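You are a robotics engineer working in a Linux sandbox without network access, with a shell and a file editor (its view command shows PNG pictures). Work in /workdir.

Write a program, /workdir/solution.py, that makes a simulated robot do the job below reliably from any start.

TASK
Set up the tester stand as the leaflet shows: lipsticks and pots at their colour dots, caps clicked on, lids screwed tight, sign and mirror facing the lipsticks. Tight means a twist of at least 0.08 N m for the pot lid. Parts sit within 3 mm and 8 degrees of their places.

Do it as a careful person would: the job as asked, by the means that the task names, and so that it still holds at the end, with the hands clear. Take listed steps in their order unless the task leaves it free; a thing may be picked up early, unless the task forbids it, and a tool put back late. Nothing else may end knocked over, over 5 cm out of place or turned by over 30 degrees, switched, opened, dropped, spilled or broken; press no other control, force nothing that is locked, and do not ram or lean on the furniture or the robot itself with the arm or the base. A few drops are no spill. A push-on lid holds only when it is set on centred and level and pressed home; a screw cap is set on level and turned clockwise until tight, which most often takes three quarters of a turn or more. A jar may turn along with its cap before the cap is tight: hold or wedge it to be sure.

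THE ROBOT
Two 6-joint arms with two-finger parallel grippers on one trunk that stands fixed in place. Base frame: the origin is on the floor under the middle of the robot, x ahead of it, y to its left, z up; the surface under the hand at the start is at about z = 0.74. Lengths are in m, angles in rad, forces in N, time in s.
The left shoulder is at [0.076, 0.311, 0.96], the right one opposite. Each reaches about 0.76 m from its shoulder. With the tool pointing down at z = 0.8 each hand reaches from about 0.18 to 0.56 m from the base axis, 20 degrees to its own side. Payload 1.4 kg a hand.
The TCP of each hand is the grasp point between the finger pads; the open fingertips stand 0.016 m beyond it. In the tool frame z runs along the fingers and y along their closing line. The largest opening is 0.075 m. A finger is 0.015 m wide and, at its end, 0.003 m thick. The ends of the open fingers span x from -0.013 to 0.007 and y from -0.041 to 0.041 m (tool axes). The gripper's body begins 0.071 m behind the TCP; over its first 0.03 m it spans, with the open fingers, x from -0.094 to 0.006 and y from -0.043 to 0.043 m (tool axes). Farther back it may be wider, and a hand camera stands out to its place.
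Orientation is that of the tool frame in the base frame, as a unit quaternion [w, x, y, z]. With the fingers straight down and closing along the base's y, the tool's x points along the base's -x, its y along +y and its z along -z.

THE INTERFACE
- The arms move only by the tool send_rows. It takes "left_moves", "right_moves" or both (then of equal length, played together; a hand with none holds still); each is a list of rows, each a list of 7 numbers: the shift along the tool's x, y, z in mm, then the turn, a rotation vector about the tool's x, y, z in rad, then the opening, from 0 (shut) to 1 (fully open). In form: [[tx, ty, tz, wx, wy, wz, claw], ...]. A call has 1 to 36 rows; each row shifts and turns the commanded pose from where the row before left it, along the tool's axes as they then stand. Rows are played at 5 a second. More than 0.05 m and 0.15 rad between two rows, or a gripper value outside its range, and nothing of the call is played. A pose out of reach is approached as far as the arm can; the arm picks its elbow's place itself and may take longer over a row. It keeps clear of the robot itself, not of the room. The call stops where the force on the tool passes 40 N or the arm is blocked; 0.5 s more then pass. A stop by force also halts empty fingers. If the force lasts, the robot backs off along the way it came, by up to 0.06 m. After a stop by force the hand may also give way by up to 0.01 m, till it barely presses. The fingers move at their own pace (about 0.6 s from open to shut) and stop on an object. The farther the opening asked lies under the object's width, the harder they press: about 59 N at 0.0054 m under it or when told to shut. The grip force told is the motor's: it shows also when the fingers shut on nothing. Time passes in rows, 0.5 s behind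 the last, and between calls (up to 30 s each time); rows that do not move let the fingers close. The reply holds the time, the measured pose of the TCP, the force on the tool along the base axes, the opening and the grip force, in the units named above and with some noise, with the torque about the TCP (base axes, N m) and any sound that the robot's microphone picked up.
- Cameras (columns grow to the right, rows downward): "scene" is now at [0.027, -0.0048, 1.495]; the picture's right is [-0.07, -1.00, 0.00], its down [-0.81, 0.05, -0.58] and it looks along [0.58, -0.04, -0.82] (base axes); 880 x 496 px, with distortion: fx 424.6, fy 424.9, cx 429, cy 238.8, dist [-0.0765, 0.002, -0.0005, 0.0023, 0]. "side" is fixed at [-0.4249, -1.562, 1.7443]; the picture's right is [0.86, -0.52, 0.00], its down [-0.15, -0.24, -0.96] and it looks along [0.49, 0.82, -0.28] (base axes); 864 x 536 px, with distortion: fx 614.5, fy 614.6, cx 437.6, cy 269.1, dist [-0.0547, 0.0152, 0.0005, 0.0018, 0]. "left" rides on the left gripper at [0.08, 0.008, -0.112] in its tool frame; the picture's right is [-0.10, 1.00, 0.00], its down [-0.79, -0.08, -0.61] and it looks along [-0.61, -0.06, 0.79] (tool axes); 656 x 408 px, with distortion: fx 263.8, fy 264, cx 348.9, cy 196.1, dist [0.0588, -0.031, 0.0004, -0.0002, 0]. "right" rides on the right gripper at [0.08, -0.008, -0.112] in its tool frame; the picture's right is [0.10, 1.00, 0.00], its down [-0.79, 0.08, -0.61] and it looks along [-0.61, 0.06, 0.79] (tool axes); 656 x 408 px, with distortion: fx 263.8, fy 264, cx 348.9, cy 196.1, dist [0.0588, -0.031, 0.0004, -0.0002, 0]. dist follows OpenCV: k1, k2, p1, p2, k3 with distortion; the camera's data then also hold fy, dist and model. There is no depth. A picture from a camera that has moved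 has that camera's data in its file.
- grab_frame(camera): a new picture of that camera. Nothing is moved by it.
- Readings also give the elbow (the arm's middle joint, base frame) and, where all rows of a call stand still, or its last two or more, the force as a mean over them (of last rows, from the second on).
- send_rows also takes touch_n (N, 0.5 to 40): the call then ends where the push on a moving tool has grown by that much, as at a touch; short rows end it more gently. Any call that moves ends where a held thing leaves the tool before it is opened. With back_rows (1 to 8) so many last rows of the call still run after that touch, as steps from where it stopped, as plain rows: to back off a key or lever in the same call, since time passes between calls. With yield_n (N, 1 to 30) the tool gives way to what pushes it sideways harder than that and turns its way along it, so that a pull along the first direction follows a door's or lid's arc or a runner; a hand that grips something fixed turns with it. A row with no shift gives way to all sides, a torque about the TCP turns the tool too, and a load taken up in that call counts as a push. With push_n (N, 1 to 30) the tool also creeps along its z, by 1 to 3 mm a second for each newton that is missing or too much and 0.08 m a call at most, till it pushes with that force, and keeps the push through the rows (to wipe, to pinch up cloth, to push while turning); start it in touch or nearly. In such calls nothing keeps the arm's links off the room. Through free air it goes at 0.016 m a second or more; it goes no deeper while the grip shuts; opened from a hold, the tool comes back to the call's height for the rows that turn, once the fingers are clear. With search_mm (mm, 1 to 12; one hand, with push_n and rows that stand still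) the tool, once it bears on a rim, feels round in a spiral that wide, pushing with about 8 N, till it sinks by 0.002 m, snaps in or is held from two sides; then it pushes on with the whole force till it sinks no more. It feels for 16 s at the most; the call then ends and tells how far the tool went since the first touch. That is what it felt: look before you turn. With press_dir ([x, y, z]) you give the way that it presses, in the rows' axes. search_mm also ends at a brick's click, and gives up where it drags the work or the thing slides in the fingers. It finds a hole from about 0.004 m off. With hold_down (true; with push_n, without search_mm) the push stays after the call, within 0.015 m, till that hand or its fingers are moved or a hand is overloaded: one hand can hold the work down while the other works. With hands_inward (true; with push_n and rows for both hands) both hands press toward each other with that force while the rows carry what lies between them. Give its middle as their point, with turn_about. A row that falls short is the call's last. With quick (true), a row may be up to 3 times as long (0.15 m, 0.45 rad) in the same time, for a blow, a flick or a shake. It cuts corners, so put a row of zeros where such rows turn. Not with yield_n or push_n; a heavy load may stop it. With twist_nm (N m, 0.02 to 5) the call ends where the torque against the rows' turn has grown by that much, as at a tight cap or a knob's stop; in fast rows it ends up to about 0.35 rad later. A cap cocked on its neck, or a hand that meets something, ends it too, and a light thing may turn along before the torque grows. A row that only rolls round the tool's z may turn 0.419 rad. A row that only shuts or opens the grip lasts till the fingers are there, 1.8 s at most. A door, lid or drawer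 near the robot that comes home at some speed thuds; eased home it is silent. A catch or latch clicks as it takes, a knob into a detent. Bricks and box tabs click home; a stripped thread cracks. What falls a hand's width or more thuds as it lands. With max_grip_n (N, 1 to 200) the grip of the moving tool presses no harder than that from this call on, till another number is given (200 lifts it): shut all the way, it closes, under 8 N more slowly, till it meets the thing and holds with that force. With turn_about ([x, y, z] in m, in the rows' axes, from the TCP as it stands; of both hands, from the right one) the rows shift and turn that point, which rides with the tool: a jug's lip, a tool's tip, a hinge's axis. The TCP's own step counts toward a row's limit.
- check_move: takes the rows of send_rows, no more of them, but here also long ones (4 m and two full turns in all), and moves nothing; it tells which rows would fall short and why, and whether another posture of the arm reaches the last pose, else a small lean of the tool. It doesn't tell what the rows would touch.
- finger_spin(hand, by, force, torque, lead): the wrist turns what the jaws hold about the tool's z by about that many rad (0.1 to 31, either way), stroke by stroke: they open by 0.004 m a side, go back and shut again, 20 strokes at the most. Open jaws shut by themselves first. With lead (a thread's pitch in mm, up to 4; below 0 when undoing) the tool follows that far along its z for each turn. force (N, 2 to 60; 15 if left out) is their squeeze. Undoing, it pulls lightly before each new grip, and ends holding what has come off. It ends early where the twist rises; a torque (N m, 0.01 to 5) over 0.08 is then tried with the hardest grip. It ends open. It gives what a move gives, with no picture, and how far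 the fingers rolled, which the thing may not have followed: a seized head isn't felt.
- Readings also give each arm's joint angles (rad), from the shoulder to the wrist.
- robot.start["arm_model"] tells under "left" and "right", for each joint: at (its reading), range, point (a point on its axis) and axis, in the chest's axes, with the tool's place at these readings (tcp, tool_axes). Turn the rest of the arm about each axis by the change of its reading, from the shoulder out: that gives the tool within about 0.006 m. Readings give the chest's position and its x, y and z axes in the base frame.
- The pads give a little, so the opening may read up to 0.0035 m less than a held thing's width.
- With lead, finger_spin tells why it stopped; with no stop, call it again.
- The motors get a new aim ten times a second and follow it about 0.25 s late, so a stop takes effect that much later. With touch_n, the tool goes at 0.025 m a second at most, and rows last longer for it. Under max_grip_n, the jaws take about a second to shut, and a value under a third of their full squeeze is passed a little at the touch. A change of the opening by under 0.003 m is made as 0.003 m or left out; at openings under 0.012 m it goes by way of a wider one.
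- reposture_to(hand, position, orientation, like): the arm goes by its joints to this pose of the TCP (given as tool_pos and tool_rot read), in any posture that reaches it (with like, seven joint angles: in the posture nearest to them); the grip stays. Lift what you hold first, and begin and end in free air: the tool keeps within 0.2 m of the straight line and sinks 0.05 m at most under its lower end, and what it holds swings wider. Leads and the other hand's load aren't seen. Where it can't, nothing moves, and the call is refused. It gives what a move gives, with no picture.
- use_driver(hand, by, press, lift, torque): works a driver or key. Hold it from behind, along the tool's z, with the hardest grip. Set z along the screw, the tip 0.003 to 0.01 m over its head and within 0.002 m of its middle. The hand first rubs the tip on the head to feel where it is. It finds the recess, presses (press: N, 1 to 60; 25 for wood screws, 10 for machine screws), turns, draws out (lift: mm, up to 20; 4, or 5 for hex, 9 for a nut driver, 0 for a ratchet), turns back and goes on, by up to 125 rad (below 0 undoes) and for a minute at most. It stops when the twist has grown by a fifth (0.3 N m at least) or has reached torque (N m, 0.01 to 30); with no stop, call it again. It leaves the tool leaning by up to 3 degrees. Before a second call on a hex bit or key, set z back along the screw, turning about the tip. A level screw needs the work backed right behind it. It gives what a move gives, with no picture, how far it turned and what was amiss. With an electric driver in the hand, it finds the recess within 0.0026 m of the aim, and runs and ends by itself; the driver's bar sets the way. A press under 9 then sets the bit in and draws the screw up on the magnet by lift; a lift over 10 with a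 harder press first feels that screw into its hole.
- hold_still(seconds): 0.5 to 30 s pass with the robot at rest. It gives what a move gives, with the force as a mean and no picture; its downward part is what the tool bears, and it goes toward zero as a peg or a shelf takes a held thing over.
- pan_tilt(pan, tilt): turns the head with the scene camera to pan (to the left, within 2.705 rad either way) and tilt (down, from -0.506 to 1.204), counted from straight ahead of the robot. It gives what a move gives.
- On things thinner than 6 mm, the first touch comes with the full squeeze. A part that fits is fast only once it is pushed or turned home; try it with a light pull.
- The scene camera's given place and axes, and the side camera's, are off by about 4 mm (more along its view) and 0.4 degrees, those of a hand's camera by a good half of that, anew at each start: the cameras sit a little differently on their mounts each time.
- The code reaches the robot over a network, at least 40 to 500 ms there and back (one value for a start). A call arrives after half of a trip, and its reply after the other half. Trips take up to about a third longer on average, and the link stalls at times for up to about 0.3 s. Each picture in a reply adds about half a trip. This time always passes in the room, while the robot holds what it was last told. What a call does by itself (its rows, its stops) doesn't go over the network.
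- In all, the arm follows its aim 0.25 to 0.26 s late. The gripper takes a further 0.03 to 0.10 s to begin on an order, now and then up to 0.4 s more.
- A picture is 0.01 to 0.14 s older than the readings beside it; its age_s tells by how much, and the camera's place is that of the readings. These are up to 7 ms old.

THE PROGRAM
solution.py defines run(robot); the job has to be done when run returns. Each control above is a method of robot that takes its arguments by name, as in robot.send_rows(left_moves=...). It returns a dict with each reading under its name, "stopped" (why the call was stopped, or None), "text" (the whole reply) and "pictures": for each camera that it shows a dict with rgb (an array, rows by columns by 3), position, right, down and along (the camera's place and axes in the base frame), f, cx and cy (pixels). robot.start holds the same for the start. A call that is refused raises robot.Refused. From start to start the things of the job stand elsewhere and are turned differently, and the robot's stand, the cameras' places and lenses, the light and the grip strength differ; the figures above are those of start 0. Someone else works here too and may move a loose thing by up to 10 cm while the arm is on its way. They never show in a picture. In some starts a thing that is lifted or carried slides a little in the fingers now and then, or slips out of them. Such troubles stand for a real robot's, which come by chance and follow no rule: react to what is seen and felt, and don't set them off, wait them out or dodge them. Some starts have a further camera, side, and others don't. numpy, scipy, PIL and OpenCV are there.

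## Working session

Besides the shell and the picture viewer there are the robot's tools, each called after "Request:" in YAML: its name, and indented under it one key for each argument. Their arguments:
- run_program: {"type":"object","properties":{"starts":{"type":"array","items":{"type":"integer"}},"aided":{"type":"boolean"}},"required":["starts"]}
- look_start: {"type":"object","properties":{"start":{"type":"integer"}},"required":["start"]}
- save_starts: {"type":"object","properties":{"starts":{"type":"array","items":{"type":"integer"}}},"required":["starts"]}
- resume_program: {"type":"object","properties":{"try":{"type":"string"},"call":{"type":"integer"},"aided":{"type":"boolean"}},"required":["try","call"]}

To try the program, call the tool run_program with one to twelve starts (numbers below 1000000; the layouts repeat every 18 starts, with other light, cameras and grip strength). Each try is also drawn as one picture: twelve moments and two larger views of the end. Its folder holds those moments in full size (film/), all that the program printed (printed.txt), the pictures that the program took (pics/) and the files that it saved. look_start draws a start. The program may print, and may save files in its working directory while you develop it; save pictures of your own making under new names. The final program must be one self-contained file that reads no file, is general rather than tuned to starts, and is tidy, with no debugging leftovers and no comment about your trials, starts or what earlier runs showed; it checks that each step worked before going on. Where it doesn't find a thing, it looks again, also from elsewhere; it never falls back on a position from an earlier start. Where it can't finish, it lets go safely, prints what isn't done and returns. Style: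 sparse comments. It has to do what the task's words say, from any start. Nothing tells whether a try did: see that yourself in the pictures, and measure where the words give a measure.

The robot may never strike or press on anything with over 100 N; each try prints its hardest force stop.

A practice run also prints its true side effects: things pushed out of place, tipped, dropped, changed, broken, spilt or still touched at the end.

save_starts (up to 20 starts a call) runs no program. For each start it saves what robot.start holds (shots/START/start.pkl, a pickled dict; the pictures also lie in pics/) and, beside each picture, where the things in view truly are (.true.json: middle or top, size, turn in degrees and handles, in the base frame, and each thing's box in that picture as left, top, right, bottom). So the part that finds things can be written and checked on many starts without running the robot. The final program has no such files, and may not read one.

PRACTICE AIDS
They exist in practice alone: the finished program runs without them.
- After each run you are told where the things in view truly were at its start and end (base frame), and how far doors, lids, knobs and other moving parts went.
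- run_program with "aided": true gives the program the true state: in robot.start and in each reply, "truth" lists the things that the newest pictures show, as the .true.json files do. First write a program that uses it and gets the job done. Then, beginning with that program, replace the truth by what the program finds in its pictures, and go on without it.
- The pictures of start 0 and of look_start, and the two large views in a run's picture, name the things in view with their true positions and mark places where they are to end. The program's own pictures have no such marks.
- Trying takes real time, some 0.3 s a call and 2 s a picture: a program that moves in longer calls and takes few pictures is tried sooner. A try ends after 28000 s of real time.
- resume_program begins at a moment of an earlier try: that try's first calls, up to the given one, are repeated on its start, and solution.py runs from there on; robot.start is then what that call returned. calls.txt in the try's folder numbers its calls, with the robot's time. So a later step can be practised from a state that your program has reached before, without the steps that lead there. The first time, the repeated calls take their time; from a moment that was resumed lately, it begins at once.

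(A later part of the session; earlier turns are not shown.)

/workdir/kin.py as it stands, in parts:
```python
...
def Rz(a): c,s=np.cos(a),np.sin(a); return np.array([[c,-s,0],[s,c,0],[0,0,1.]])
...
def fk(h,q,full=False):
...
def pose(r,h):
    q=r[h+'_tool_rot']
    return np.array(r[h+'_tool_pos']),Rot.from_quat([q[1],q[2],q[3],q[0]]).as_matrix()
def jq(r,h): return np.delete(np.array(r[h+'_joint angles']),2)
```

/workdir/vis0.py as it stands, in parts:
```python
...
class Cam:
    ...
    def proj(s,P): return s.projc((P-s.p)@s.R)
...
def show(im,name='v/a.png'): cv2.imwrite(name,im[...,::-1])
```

View /workdir/v/a.png

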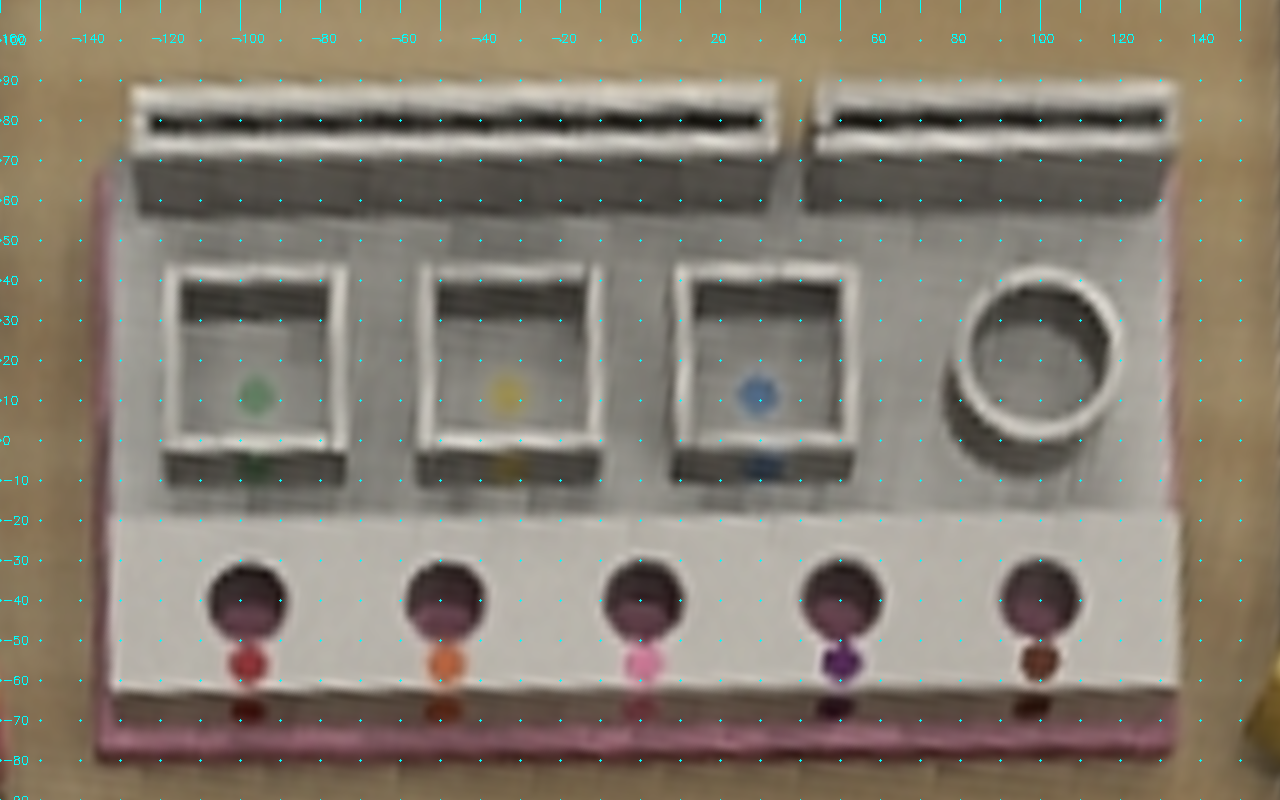

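View /workdir/v/b.png

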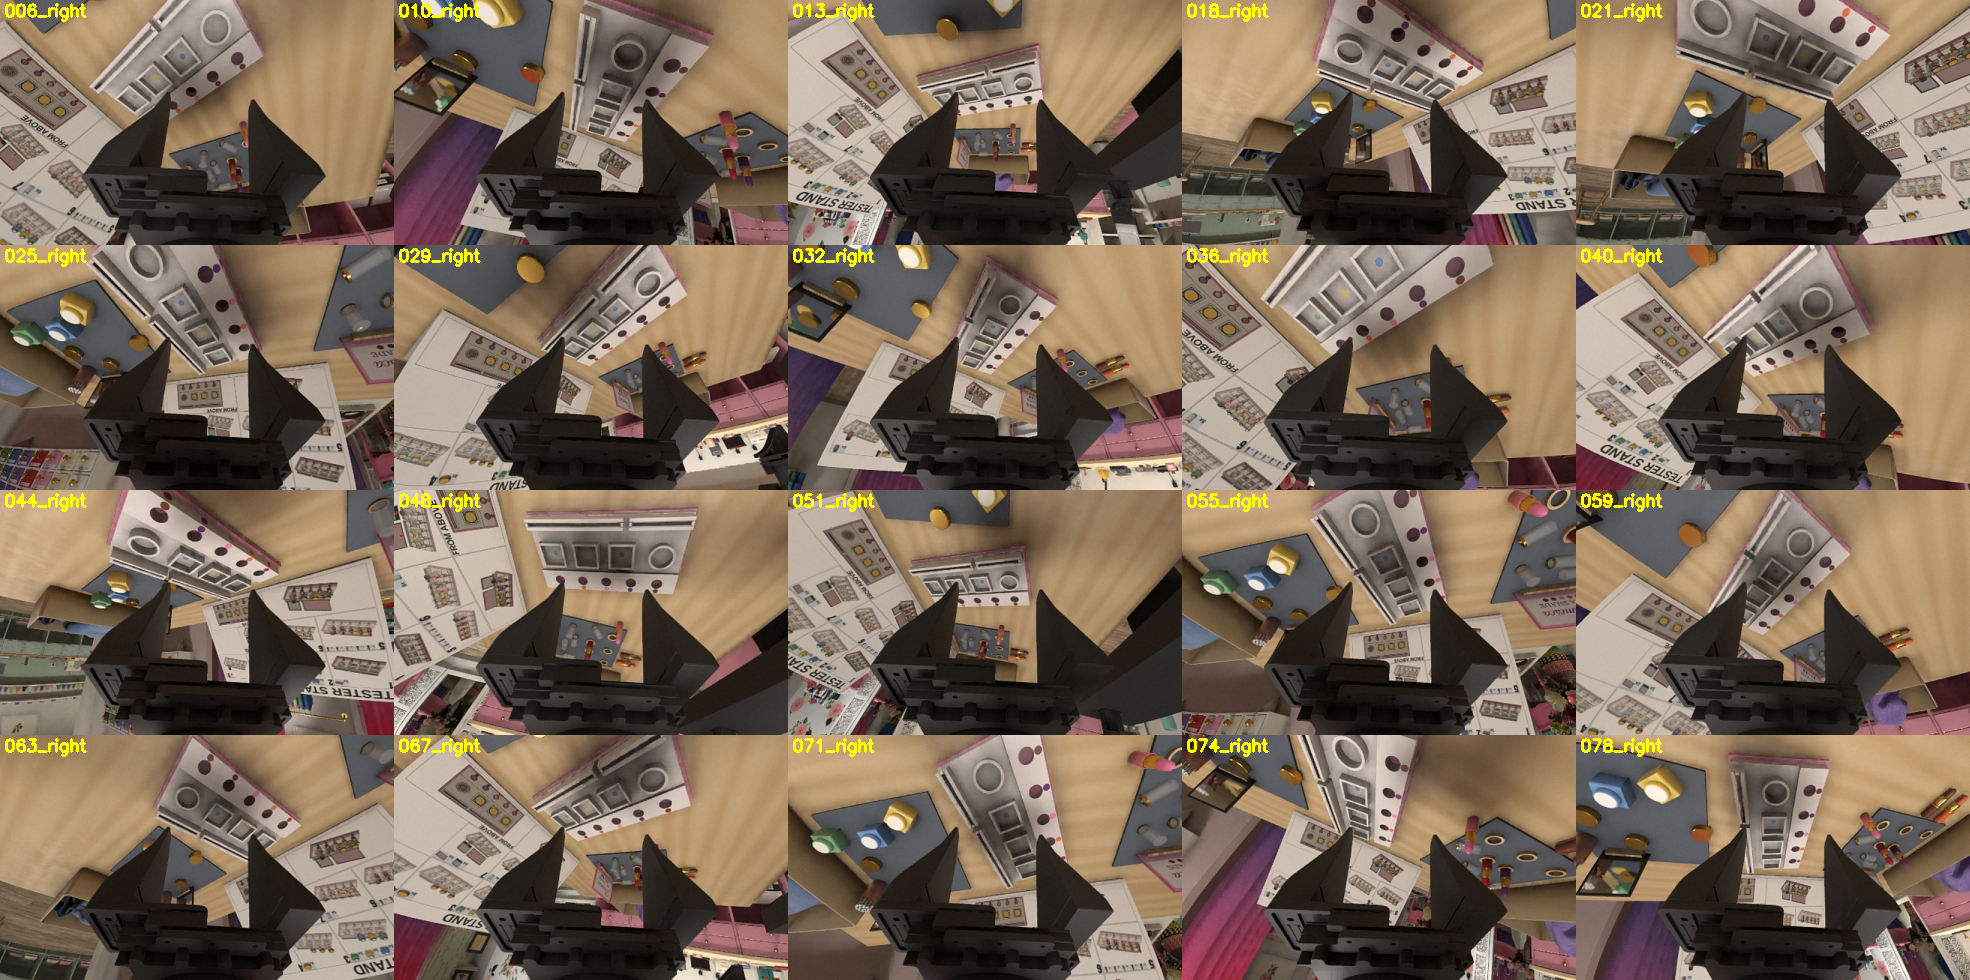

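```bash
cd /workdir; cat > standfit.py <<'E'
from vis0 import *
D0=dict(hy=-45,hr=10.5,hp=50,sz=26,sx=136,sy0=-68,sy1=-23,bz=10,dy=-60.5,dr=5,px0=-96,pp=64,py=14,pi=19,po=23,pz=26,fz=12,rx=100,ry=14,ri=18,ro=22,rz=26,
  a0=-128,a1=34,b0=44,b1=134,ky0=57,ky1=73,kz=40,sl0=62.5,sl1=67.5,ai0=-124,ai1=30,bi0=48,bi1=130,pdr=5,bx=140,by=75)
def model(D):
    g=type('g',(),D);E=[];B=[]
    def line(a,b,out,pol,n,tag):
        a,b=np.array(a,float),np.array(b,float);t=(np.arange(n)+.5)/n;t=.04+.92*t if n>4 else .15+.7*t
        E.append((a+t[:,None]*(b-a),np.tile((b-a)/np.linalg.norm(b-a),(n,1)),np.tile(out,(n,1)),np.full(n,pol),[tag]*n))
    def rect(x0,x1,y0,y1,z,pol,nx,ny,tag):
        line((x0,y0,z),(x1,y0,z),(0,-1,0),pol,nx,tag+'f');line((x0,y1,z),(x1,y1,z),(0,1,0),pol,nx,tag+'b')
        line((x0,y0,z),(x0,y1,z),(-1,0,0),pol,ny,tag+'l');line((x1,y0,z),(x1,y1,z),(1,0,0),pol,ny,tag+'r')
    def circ(x,y,z,r,pol,n,tag):
        a=(np.arange(n)+.5)*2*np.pi/n;o=np.c_[np.cos(a),np.sin(a),0*a]
        E.append((o*r+[x,y,z],np.c_[-np.sin(a),np.cos(a),0*a],o,np.full(n,pol),[tag]*n))
    for i in range(5):
        circ((i-2)*g.hp,g.hy,g.sz,g.hr,1,20,'hole');circ((i-2)*g.hp,g.dy,g.sz,g.dr,1,10,'dot')
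    rect(-g.sx,g.sx,g.sy0,g.sy1,g.sz,-1,50,10,'step');B.append(((-g.sx,g.sy0,0),(g.sx,g.sy1,g.sz)))
    rect(-g.bx,g.bx,-g.by,g.by,0,1,40,20,'foot');B.append(((-g.bx,-g.by,0),(g.bx,g.by,g.bz)))
    for i in range(3):
        x=g.px0+i*g.pp
        rect(x-g.pi,x+g.pi,g.py-g.pi,g.py+g.pi,g.pz,1,7,7,'pin');rect(x-g.po,x+g.po,g.py-g.po,g.py+g.po,g.pz,-1,7,7,'pout')
        circ(x,g.py,g.fz,g.pdr,1,10,'pdot')
        for (u0,u1,v0,v1) in ((-g.po,g.po,-g.po,-g.pi),(-g.po,g.po,g.pi,g.po),(-g.po,-g.pi,-g.po,g.po),(g.pi,g.po,-g.po,g.po)): B.append(((x+u0,g.py+v0,0),(x+u1,g.py+v1,g.pz)))
    circ(g.rx,g.ry,g.rz,g.ri,1,24,'rin');circ(g.rx,g.ry,g.rz,g.ro,-1,24,'rout')
    for a,b,c,d,n in ((g.a0,g.a1,g.ai0,g.ai1,28),(g.b0,g.b1,g.bi0,g.bi1,14)):
        rect(a,b,g.ky0,g.ky1,g.kz,-1,n,4,'rail');rect(c,d,g.sl0,g.sl1,g.kz,1,n,2,'slot');B.append(((a,g.ky0,0),(b,g.ky1,g.kz)))
    P,T,O,pol=[np.concatenate([e[i] for e in E]) for i in range(4)]
    return P/1000,T,O,pol,np.concatenate([e[4] for e in E]),np.array(B)/1000
def hidden(P,c,B):
    d=c-P;d=np.where(np.abs(d)<1e-9,1e-9,d)
    t0=(B[None,:,0]+2e-4-P[:,None])/d[:,None];t1=(B[None,:,1]-2e-4-P[:,None])/d[:,None]
    a=np.minimum(t0,t1).max(2);b=np.maximum(t0,t1).min(2)
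    return ((a<b)&(b>0)&(a<1)).any(1)
def gmask(pics):
    m=np.max([cv2.GaussianBlur(p['rgb'],(0,0),1).max(2) for p in pics],0)<105
    m=cv2.morphologyEx(m.astype(np.uint8),cv2.MORPH_CLOSE,np.ones((9,9)));return cv2.dilate(m,np.ones((11,11)))>0
def samp(im,uv):
    sh=uv.shape[:-1];uv=uv.reshape(-1,uv.shape[-2],2).astype(np.float32)
    return cv2.remap(im,uv[...,0],uv[...,1],cv2.INTER_CUBIC,borderMode=cv2.BORDER_REPLICATE).reshape(sh+im.shape[2:])
def setup(cam,M,R,t,mask):
    P,T,O,pol,tag,B=M;Pw=P@R.T+t;Q=(Pw-cam.p)@cam.R;uv=cam.proj(Pw)
    tt=cam.proj(Pw+T@R.T*1e-4)-uv;n=np.c_[tt[:,1],-tt[:,0]];n/=np.linalg.norm(n,axis=1)[:,None]
    n*=(np.sign(((cam.proj(Pw+O@R.T*1e-4)-uv)*n).sum(1))*pol)[:,None]
    H,W=cam.rgb.shape[:2]
    ok=(Q[:,2]>.03)&(uv>4).all(1)&(uv<[W-5,H-5]).all(1)&~hidden(P,(cam.p-t)@R,B)&(np.abs(Q[:,:2]/Q[:,2:])<1.4).all(1)
    if mask is not None: ok[ok]=~mask[uv[ok,1].astype(int),uv[ok,0].astype(int)]
    return np.flatnonzero(ok),uv[ok],n[ok]
def move(cam,x,piv):
    import copy;c=copy.copy(cam);dR=Rot.from_rotvec(cam.R@x[3:]).as_matrix();c.R=dR@cam.R;c.p=piv+dR@(cam.p-piv)+cam.R@x[:3];return c
def measure(G,uv,n,k):
    o=np.arange(-k-1,k+1.01,.5);pr=samp(G,uv[:,None]+o[None,:,None]*n[:,None]);g=(pr[:,2:]-pr[:,:-2]);o=o[1:-1]
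    pk=(g[:,1:-1]>=g[:,2:])&(g[:,1:-1]>=g[:,:-2]);sc=np.where(pk,np.sqrt(np.maximum(g[:,1:-1],0))*np.exp(-.5*(o[1:-1]/k)**2),0)
    i=sc.argmax(1)+1;r=np.arange(len(i));a,b,c=g[r,i-1],g[r,i],g[r,i+1]
    return o[i]+.25*(a-c)/np.minimum(a-2*b+c,-1e-6),np.where(sc.max(1)>0,b,0)
def fit(cam,M,R,t,mask,coarse=True):
    G=cv2.GaussianBlur(cam.rgb.astype(np.float32).mean(2),(0,0),.6)
    if coarse:
        L=cv2.GaussianBlur(np.log(G+20),(0,0),1.3);gx,gy=cv2.Sobel(L,5,1,0),cv2.Sobel(L,5,0,1);mg=np.hypot(gx,gy)+.25;gx/=mg;gy/=mg
        if mask is not None: gx[mask]=0;gy[mask]=0
        gx,gy=[np.pad(a,60) for a in (gx,gy)];best=(-1e9,)
        for roll in np.radians([-6,-4,-2,0,2,4,6]):
          for dz in (-.008,0,.008):
            c=move(cam,np.r_[0,0,dz,0,0,roll],cam.p);i,uv,n=setup(c,M,R,t,None);S=np.zeros((81,81),np.float32)
            for (u,v),m in zip(uv.round().astype(int)[::2]+20,n[::2]): S+=gx[v:v+81,u:u+81]*m[0]+gy[v:v+81,u:u+81]*m[1]
            j=np.unravel_index(S.argmax(),S.shape)
            if S.max()>best[0]: best=(S.max(),c,i,uv+[j[1]-40,j[0]-40])
        _,cam,i,goal=best;Pw=M[0][i]@R.T+t
        for _ in range(3):
            u=cam.proj(Pw);J=np.stack([(move(cam,e*1e-5,cam.p).proj(Pw)-u).ravel()/1e-5 for e in np.eye(6)],1)
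            cam=move(cam,np.linalg.solve(J.T@J+np.diag([1e6]*3+[0]*3),J.T@(goal-u).ravel()),cam.p)
    for k in ((6,5,4,3,3,2,2,1.5,1.5) if coarse else (2,1.5,1.5)):
        i,uv,n=setup(cam,M,R,t,mask);d,g=measure(G,uv,n,k);Pw=M[0][i]@R.T+t
        J=np.stack([((move(cam,e*1e-5,cam.p).proj(Pw)-uv)*n).sum(1)/1e-5 for e in np.eye(6)],1);x=np.zeros(6)
        for _ in range(5):
            w=np.clip((g-2)/15,0,1)/(1+((d-J@x)/(k/4))**2)**2;x=np.linalg.solve(J.T@(J*w[:,None])+np.diag([1e4]*3+[1e2]*3),J.T@(w*d))
        cam=move(cam,x,cam.p)
    return cam,i,uv+d[:,None]*n,n,w,d-J@x
def draw(cam,M,R,t,mask,z=2):
    im=cv2.resize(cam.rgb,None,fx=z,fy=z,interpolation=cv2.INTER_CUBIC);i,uv,n=setup(cam,M,R,t,mask)
    for u in uv: cv2.circle(im,tuple(((u+.5)*z-.5).round().astype(int)),1,(0,255,0),-1)
    return im
if __name__=='__main__':
    V=[];M=model(D0)
    for s in (10,6,9,13):
        log,pics=pickle.load(open(f'runs/004_start{s}/log.pkl','rb'));st=pics[-1]['truth'][0];R=Rz(np.radians(st['yaw']));t=np.r_[st['centre'][:2],.74]
        for h in ('left','right'):
            ps=[p for p in pics if p['cam']==h];mask=gmask([p['pic'] for p in ps])
            for p in ps:
                c0=Cam(p['pic']);c,i,uv,n,w,r=fit(c0,M,R,t,mask);V.append(dict(s=s,h=h,c0=c0,c=c,R=R,t=t,mask=mask,r=p['r'],cmd=p['cmd'],q=w.mean(),n=len(i)))
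            print(s,h,np.round([v['q'] for v in V[-26:]],2))
    D=dict(D0);keys=[k for k in D if k not in ('bx','by','bz')]
    for it in range(7):
        M=model(D);dM=[(model({**D,k:D[k]+.01})[0]-M[0]) for k in keys];H=np.eye(len(keys))*.05;b=np.zeros(len(keys));qs=[]
        for v in V:
            if v['q']<.17: continue
            c,i,uv,n,w,r=fit(v['c'],M,v['R'],v['t'],v['mask'],it in (2,4));v['c']=c;v['q']=w.mean();qs.append(w.mean());Pw=M[0][i]@v['R'].T+v['t'];u=c.proj(Pw)
            if it<2: w=1/(1+(r/1.)**2)
            Jc=np.stack([((move(c,e*1e-5,c.p).proj(Pw)-u)*n).sum(1)/1e-5 for e in np.eye(6)],1)
            Jd=np.stack([((c.proj(Pw+m[i]@v['R'].T)-u)*n).sum(1)/.01 for m in dM],1)
            Jd=Jd-Jc@np.linalg.solve(Jc.T@(Jc*w[:,None]),Jc.T@(Jd*w[:,None]));H+=Jd.T@(Jd*w[:,None]);b+=Jd.T@(w*r)
        for k,x in zip(keys,np.linalg.solve(H,b)): D[k]+=x*(1.5 if it<5 else 1)
        print(it,len(qs),np.mean(qs).round(3))
    print({k:round(float(v),2) for k,v in D.items()})
    pickle.dump((D,V),open('standfit.pkl','wb'));M=model(D)
    show(np.vstack([draw(v['c'],M,v['R'],v['t'],v['mask'],3)[:650] for v in (V[26*7+11],V[26*3+4])]))
E
time python3 standfit.py
```

```text
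10 left [0.3  0.31 0.28 0.2  0.27 0.26 0.24 0.32 0.25 0.32 0.24 0.24 0.27 0.25 0.24 0.23 0.23 0.26 0.27 0.29 0.21 0.29 0.22 0.31 0.25 0.28]
10 right [0.22 0.34 0.25 0.29 0.3  0.22 0.18 0.29 0.25 0.25 0.3  0.22 0.28 0.3  0.24 0.19 0.21 0.19 0.33 0.31 0.29 0.2  0.28 0.32 0.27 0.26]
6 left [0.31 0.33 0.29 0.29 0.27 0.21 0.3  0.31 0.32 0.31 0.29 0.31 0.21 0.27 0.28 0.29 0.23 0.3  0.28 0.22 0.31 0.29 0.27 0.3  0.3  0.28]
6 right [0.25 0.28 0.27 0.3  0.16 0.3  0.24 0.28 0.29 0.27 0.29 0.29 0.31 0.22 0.33 0.28 0.24 0.24 0.25 0.24 0.21 0.32 0.23 0.3  0.21 0.31]
9 left [0.25 0.31 0.25 0.17 0.26 0.26 0.3  0.31 0.25 0.24 0.23 0.26 0.27 0.29 0.23 0.29 0.29 0.23 0.3  0.26 0.3  0.32 0.21 0.29 0.27 0.27]
9 right [0.23 0.35 0.3  0.3  0.34 0.29 0.18 0.2  0.26 0.26 0.3  0.27 0.29 0.27 0.16 0.27 0.23 0.2  0.34 0.3  0.27 0.27 0.27 0.35 0.31 0.32]
13 left [0.29 0.24 0.28 0.28 0.29 0.26 0.33 0.27 0.21 0.29 0.29 0.3  0.29 0.32 0.2  0.29 0.31 0.26 0.28 0.22 0.24 0.31 0.22 0.23 0.22 0.2 ]
13 right [0.25 0.32 0.24 0.23 0.31 0.28 0.28 0.26 0.21 0.3  0.25 0.29 0.26 0.31 0.3  0.31 0.29 0.27 0.29 0.31 0.27 0.29 0.31 0.26 0.24 0.25]
0 206 0.272
1 206 0.309
2 206 0.312
3 206 0.323
4 206 0.33
5 206 0.339
6 206 0.346
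{'hy': -46.27, 'hr': 10.08, 'hp': 50.49, 'sz': 26.07, 'sx': 136.22, 'sy0': -68.62, 'sy1': -24.04, 'bz': 10.0, 'dy': -62.41, 'dr': 4.65, 'px0': -98.06, 'pp': 64.51, 'py': 12.0, 'pi': 18.85, 'po': 23.3, 'pz': 29.98, 'fz': 14.86, 'rx': 99.64, 'ry': 12.02, 'ri': 17.5, 'ro': 21.82, 'rz': 29.78, 'a0': -129.59, 'a1': 32.53, 'b0': 41.22, 'b1': 132.32, 'ky0': 55.84, 'ky1': 73.06, 'kz': 41.32, 'sl0': 61.45, 'sl1': 66.33, 'ai0': -125.4, 'ai1': 28.2, 'bi0': 45.49, 'bi1': 128.12, 'pdr': 4.35, 'bx': 140.0, 'by': 75.0}
real	2m25.284s
user	2m24.885s
sys	0m0.484s
```

View /workdir/v/a.png

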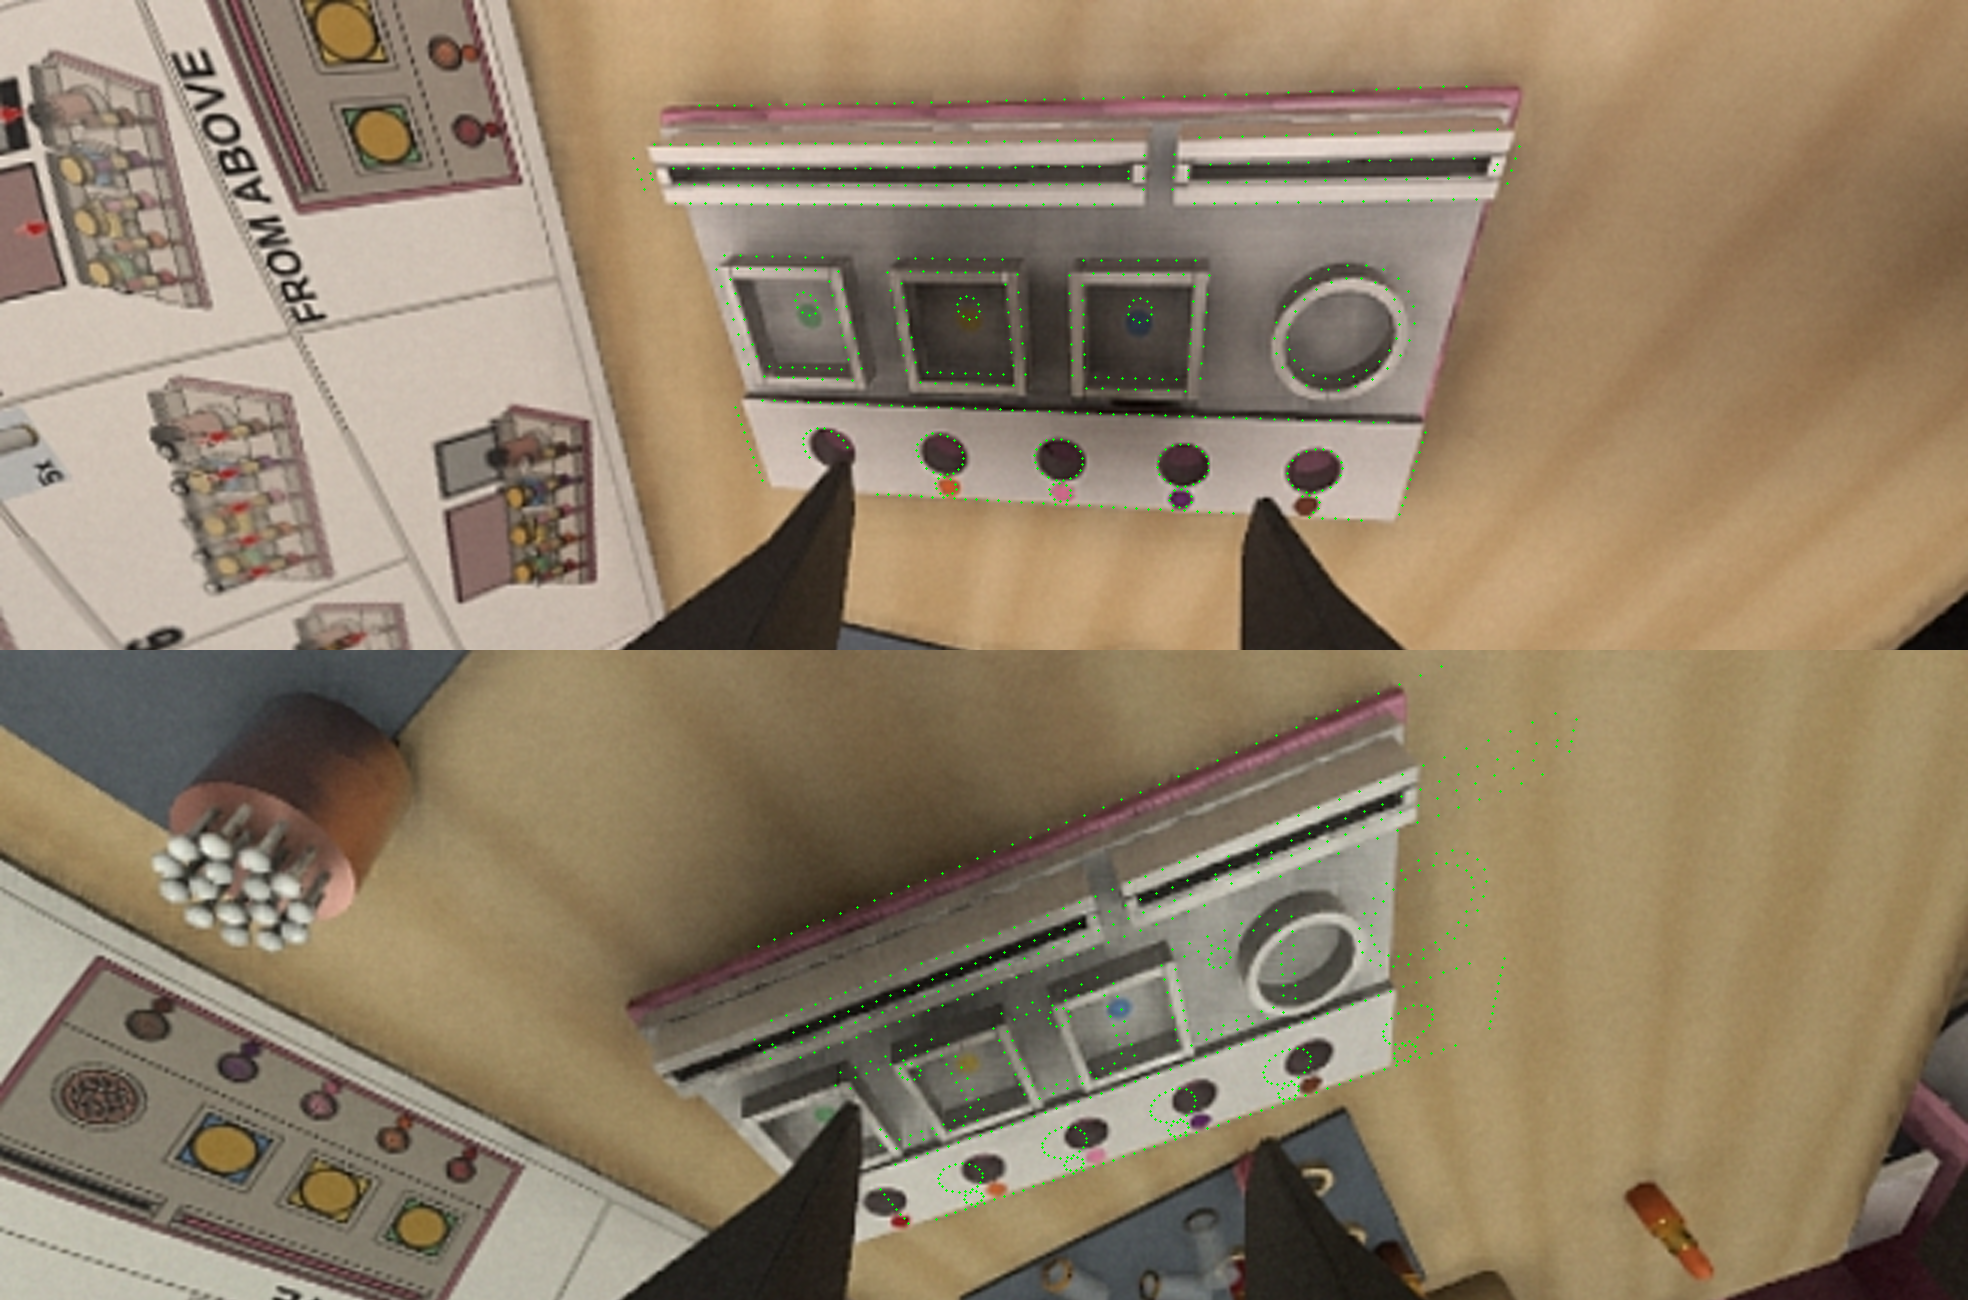

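```bash
cd /workdir; cat > standfit2.py <<'E'
from standfit import *
from scipy.optimize import least_squares
D,V=pickle.load(open('standfit.pkl','rb'))
def camfk(h,q):
    p,R=fk(h,q);return p,R
for v in V:
    v['qj']=jq(v['r'],v['h']);p,R=pose(v['r'],v['h']);v['mt']=R.T@(v['c0'].p-p);v['mR']=R.T@v['c0'].R
def refit(V,D,its,thr):
    keys=[k for k in D if k not in ('hp','bz')]
    for it in range(its):
        M=model(D);dM=[(model({**D,k:D[k]+.01})[0]-M[0]) for k in keys];H=np.eye(len(keys))*.05;b=np.zeros(len(keys));qs=[]
        for k,x in (('hy',0),):pass
        for v in V:
            if v['q']<thr: continue
            c,i,uv,n,w,r=fit(v['c'],M,v['R'],v['t'],v['mask'],False);v['c']=c;v['q']=w.mean();qs.append(w.mean());Pw=M[0][i]@v['R'].T+v['t'];u=c.proj(Pw)
            Jc=np.stack([((move(c,e*1e-5,c.p).proj(Pw)-u)*n).sum(1)/1e-5 for e in np.eye(6)],1)
            Jd=np.stack([((c.proj(Pw+m[i]@v['R'].T)-u)*n).sum(1)/.01 for m in dM],1)
            Jd=Jd-Jc@np.linalg.solve(Jc.T@(Jc*w[:,None]),Jc.T@(Jd*w[:,None]));H+=Jd.T@(Jd*w[:,None]);b+=Jd.T@(w*r)
        for k,x in zip(keys,np.linalg.solve(H,b)): D[k]+=x*1.4
        print(it,len(qs),np.mean(qs).round(3))
    print({k:round(float(v),2) for k,v in D.items()})
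D={k:v*.99 for k,v in D.items()};D.update(hp=50,bz=6,bx=140,by=75)
refit(V,D,6,np.percentile([v['q'] for v in V],65))
def pred(v,x):
    q=v['qj']+x[:6];p,R=fk(v['h'],q);return p+R@v['mt']+x[6:9],R@v['mR']
for s in (10,6,9,13):
  for h in ('left','right'):
    W=[v for v in V if v['s']==s and v['h']==h];G=sorted(W,key=lambda v:-v['q'])[:9]
    f=lambda x:np.concatenate([np.r_[(pred(v,x)[0]-v['c'].p)/.003,Rot.from_matrix(pred(v,x)[1]@v['c'].R.T).as_rotvec()/.01] for v in G]+[x/.03])
    x=least_squares(f,np.zeros(9),loss='cauchy').x;M=model(D)
    for v in W:
        import copy;c=copy.copy(v['c0']);c.p,c.R=pred(v,x)
        for start,co in ((c,True),(c,False),(v['c'],False)):
            cc=start
            for _ in range(1 if co else 3): cc,i,uv,n,w,r=fit(cc,M,v['R'],v['t'],v['mask'],co)
            if co or w.mean()>v['q']: best=cc;v['q']=w.mean()
        v['c']=best
    print(s,h,x.round(3),np.round([v['q'] for v in W],2))
refit(V,D,5,np.percentile([v['q'] for v in V],25))
pickle.dump((D,V),open('standfit2.pkl','wb'));M=model(D)
show(np.vstack([draw(v['c'],M,v['R'],v['t'],v['mask'],3)[:650] for v in (V[26*7+11],V[26*3+4])]))
E
time python3 standfit2.py
```

```text
0 73 0.418
1 72 0.474
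2 72 0.56
3 72 0.586
4 72 0.591
5 72 0.595
{'hy': -45.68, 'hr': 9.97, 'hp': 50.0, 'sz': 26.95, 'sx': 134.97, 'sy0': -67.78, 'sy1': -23.82, 'bz': 6.0, 'dy': -61.58, 'dr': 4.67, 'px0': -97.95, 'pp': 64.01, 'py': 10.4, 'pi': 18.78, 'po': 23.15, 'pz': 34.33, 'fz': 20.68, 'rx': 98.01, 'ry': 10.34, 'ri': 17.36, 'ro': 21.43, 'rz': 34.83, 'a0': -128.14, 'a1': 32.35, 'b0': 40.83, 'b1': 130.99, 'ky0': 55.8, 'ky1': 73.17, 'kz': 40.48, 'sl0': 61.21, 'sl1': 66.1, 'ai0': -123.98, 'ai1': 27.89, 'bi0': 45.24, 'bi1': 126.83, 'pdr': 4.56, 'bx': 139.03, 'by': 74.53}
10 left [-0.006 -0.001 -0.004 -0.008 -0.012 -0.005 -0.001  0.002 -0.003] [0.63 0.65 0.54 0.55 0.62 0.63 0.64 0.65 0.49 0.64 0.6  0.58 0.6  0.6  0.58 0.56 0.63 0.59 0.58 0.61 0.6  0.61 0.6  0.58 0.6  0.55]
10 right [-0.006  0.002 -0.021 -0.046 -0.01   0.011 -0.017  0.001  0.002] [0.55 0.5  0.55 0.56 0.54 0.49 0.58 0.5  0.59 0.5  0.61 0.56 0.58 0.58 0.47 0.52 0.48 0.51 0.58 0.59 0.56 0.64 0.53 0.56 0.47 0.56]
6 left [-0.001 -0.001  0.001 -0.009 -0.027 -0.018 -0.002  0.005 -0.001] [0.6  0.58 0.53 0.51 0.6  0.54 0.53 0.52 0.6  0.54 0.51 0.58 0.45 0.57 0.55 0.52 0.6  0.56 0.59 0.61 0.53 0.58 0.48 0.52 0.63 0.5 ]
6 right [ 0.011  0.     0.011 -0.038  0.038  0.015 -0.011 -0.005  0.007] [0.5  0.53 0.63 0.57 0.51 0.51 0.47 0.61 0.52 0.56 0.57 0.48 0.63 0.51 0.57 0.51 0.52 0.52 0.52 0.63 0.47 0.51 0.46 0.61 0.57 0.55]
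9 left [-0.006  0.019  0.01   0.023 -0.046 -0.05   0.014  0.005  0.002] [0.58 0.56 0.46 0.48 0.58 0.56 0.62 0.64 0.44 0.59 0.49 0.52 0.58 0.56 0.6  0.51 0.63 0.55 0.5  0.6  0.53 0.56 0.56 0.58 0.61 0.52]
9 right [ 0.006 -0.007  0.    -0.04   0.001  0.064 -0.005 -0.004 -0.003] [0.63 0.57 0.62 0.58 0.61 0.57 0.61 0.59 0.59 0.57 0.64 0.65 0.64 0.65 0.58 0.59 0.55 0.56 0.64 0.62 0.61 0.62 0.59 0.64 0.55 0.62]
13 left [-0.003  0.002  0.004 -0.015  0.026 -0.021 -0.008 -0.006 -0.   ] [0.58 0.63 0.64 0.57 0.51 0.61 0.66 0.51 0.45 0.6  0.65 0.59 0.56 0.65 0.57 0.61 0.63 0.6  0.52 0.46 0.47 0.61 0.67 0.58 0.61 0.57]
13 right [-0.004 -0.01   0.009 -0.008  0.019 -0.018 -0.002  0.001  0.001] [0.52 0.54 0.57 0.58 0.54 0.56 0.54 0.57 0.47 0.51 0.62 0.47 0.54 0.63 0.52 0.61 0.5  0.57 0.58 0.57 0.56 0.5  0.51 0.52 0.56 0.52]
0 156 0.587
1 154 0.589
2 150 0.59
3 150 0.591
4 150 0.591
{'hy': -46.02, 'hr': 9.99, 'hp': 50.0, 'sz': 26.98, 'sx': 134.95, 'sy0': -68.12, 'sy1': -24.15, 'bz': 6.0, 'dy': -61.91, 'dr': 4.68, 'px0': -97.97, 'pp': 64.02, 'py': 10.03, 'pi': 18.77, 'po': 23.15, 'pz': 34.46, 'fz': 20.82, 'rx': 98.03, 'ry': 10.0, 'ri': 17.38, 'ro': 21.42, 'rz': 34.92, 'a0': -128.14, 'a1': 32.25, 'b0': 40.96, 'b1': 131.0, 'ky0': 55.47, 'ky1': 72.9, 'kz': 40.54, 'sl0': 60.87, 'sl1': 65.82, 'ai0': -123.96, 'ai1': 27.99, 'bi0': 45.22, 'bi1': 126.95, 'pdr': 4.6, 'bx': 138.94, 'by': 74.63}
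real	1m19.531s
user	1m18.528s
sys	0m1.044s
```

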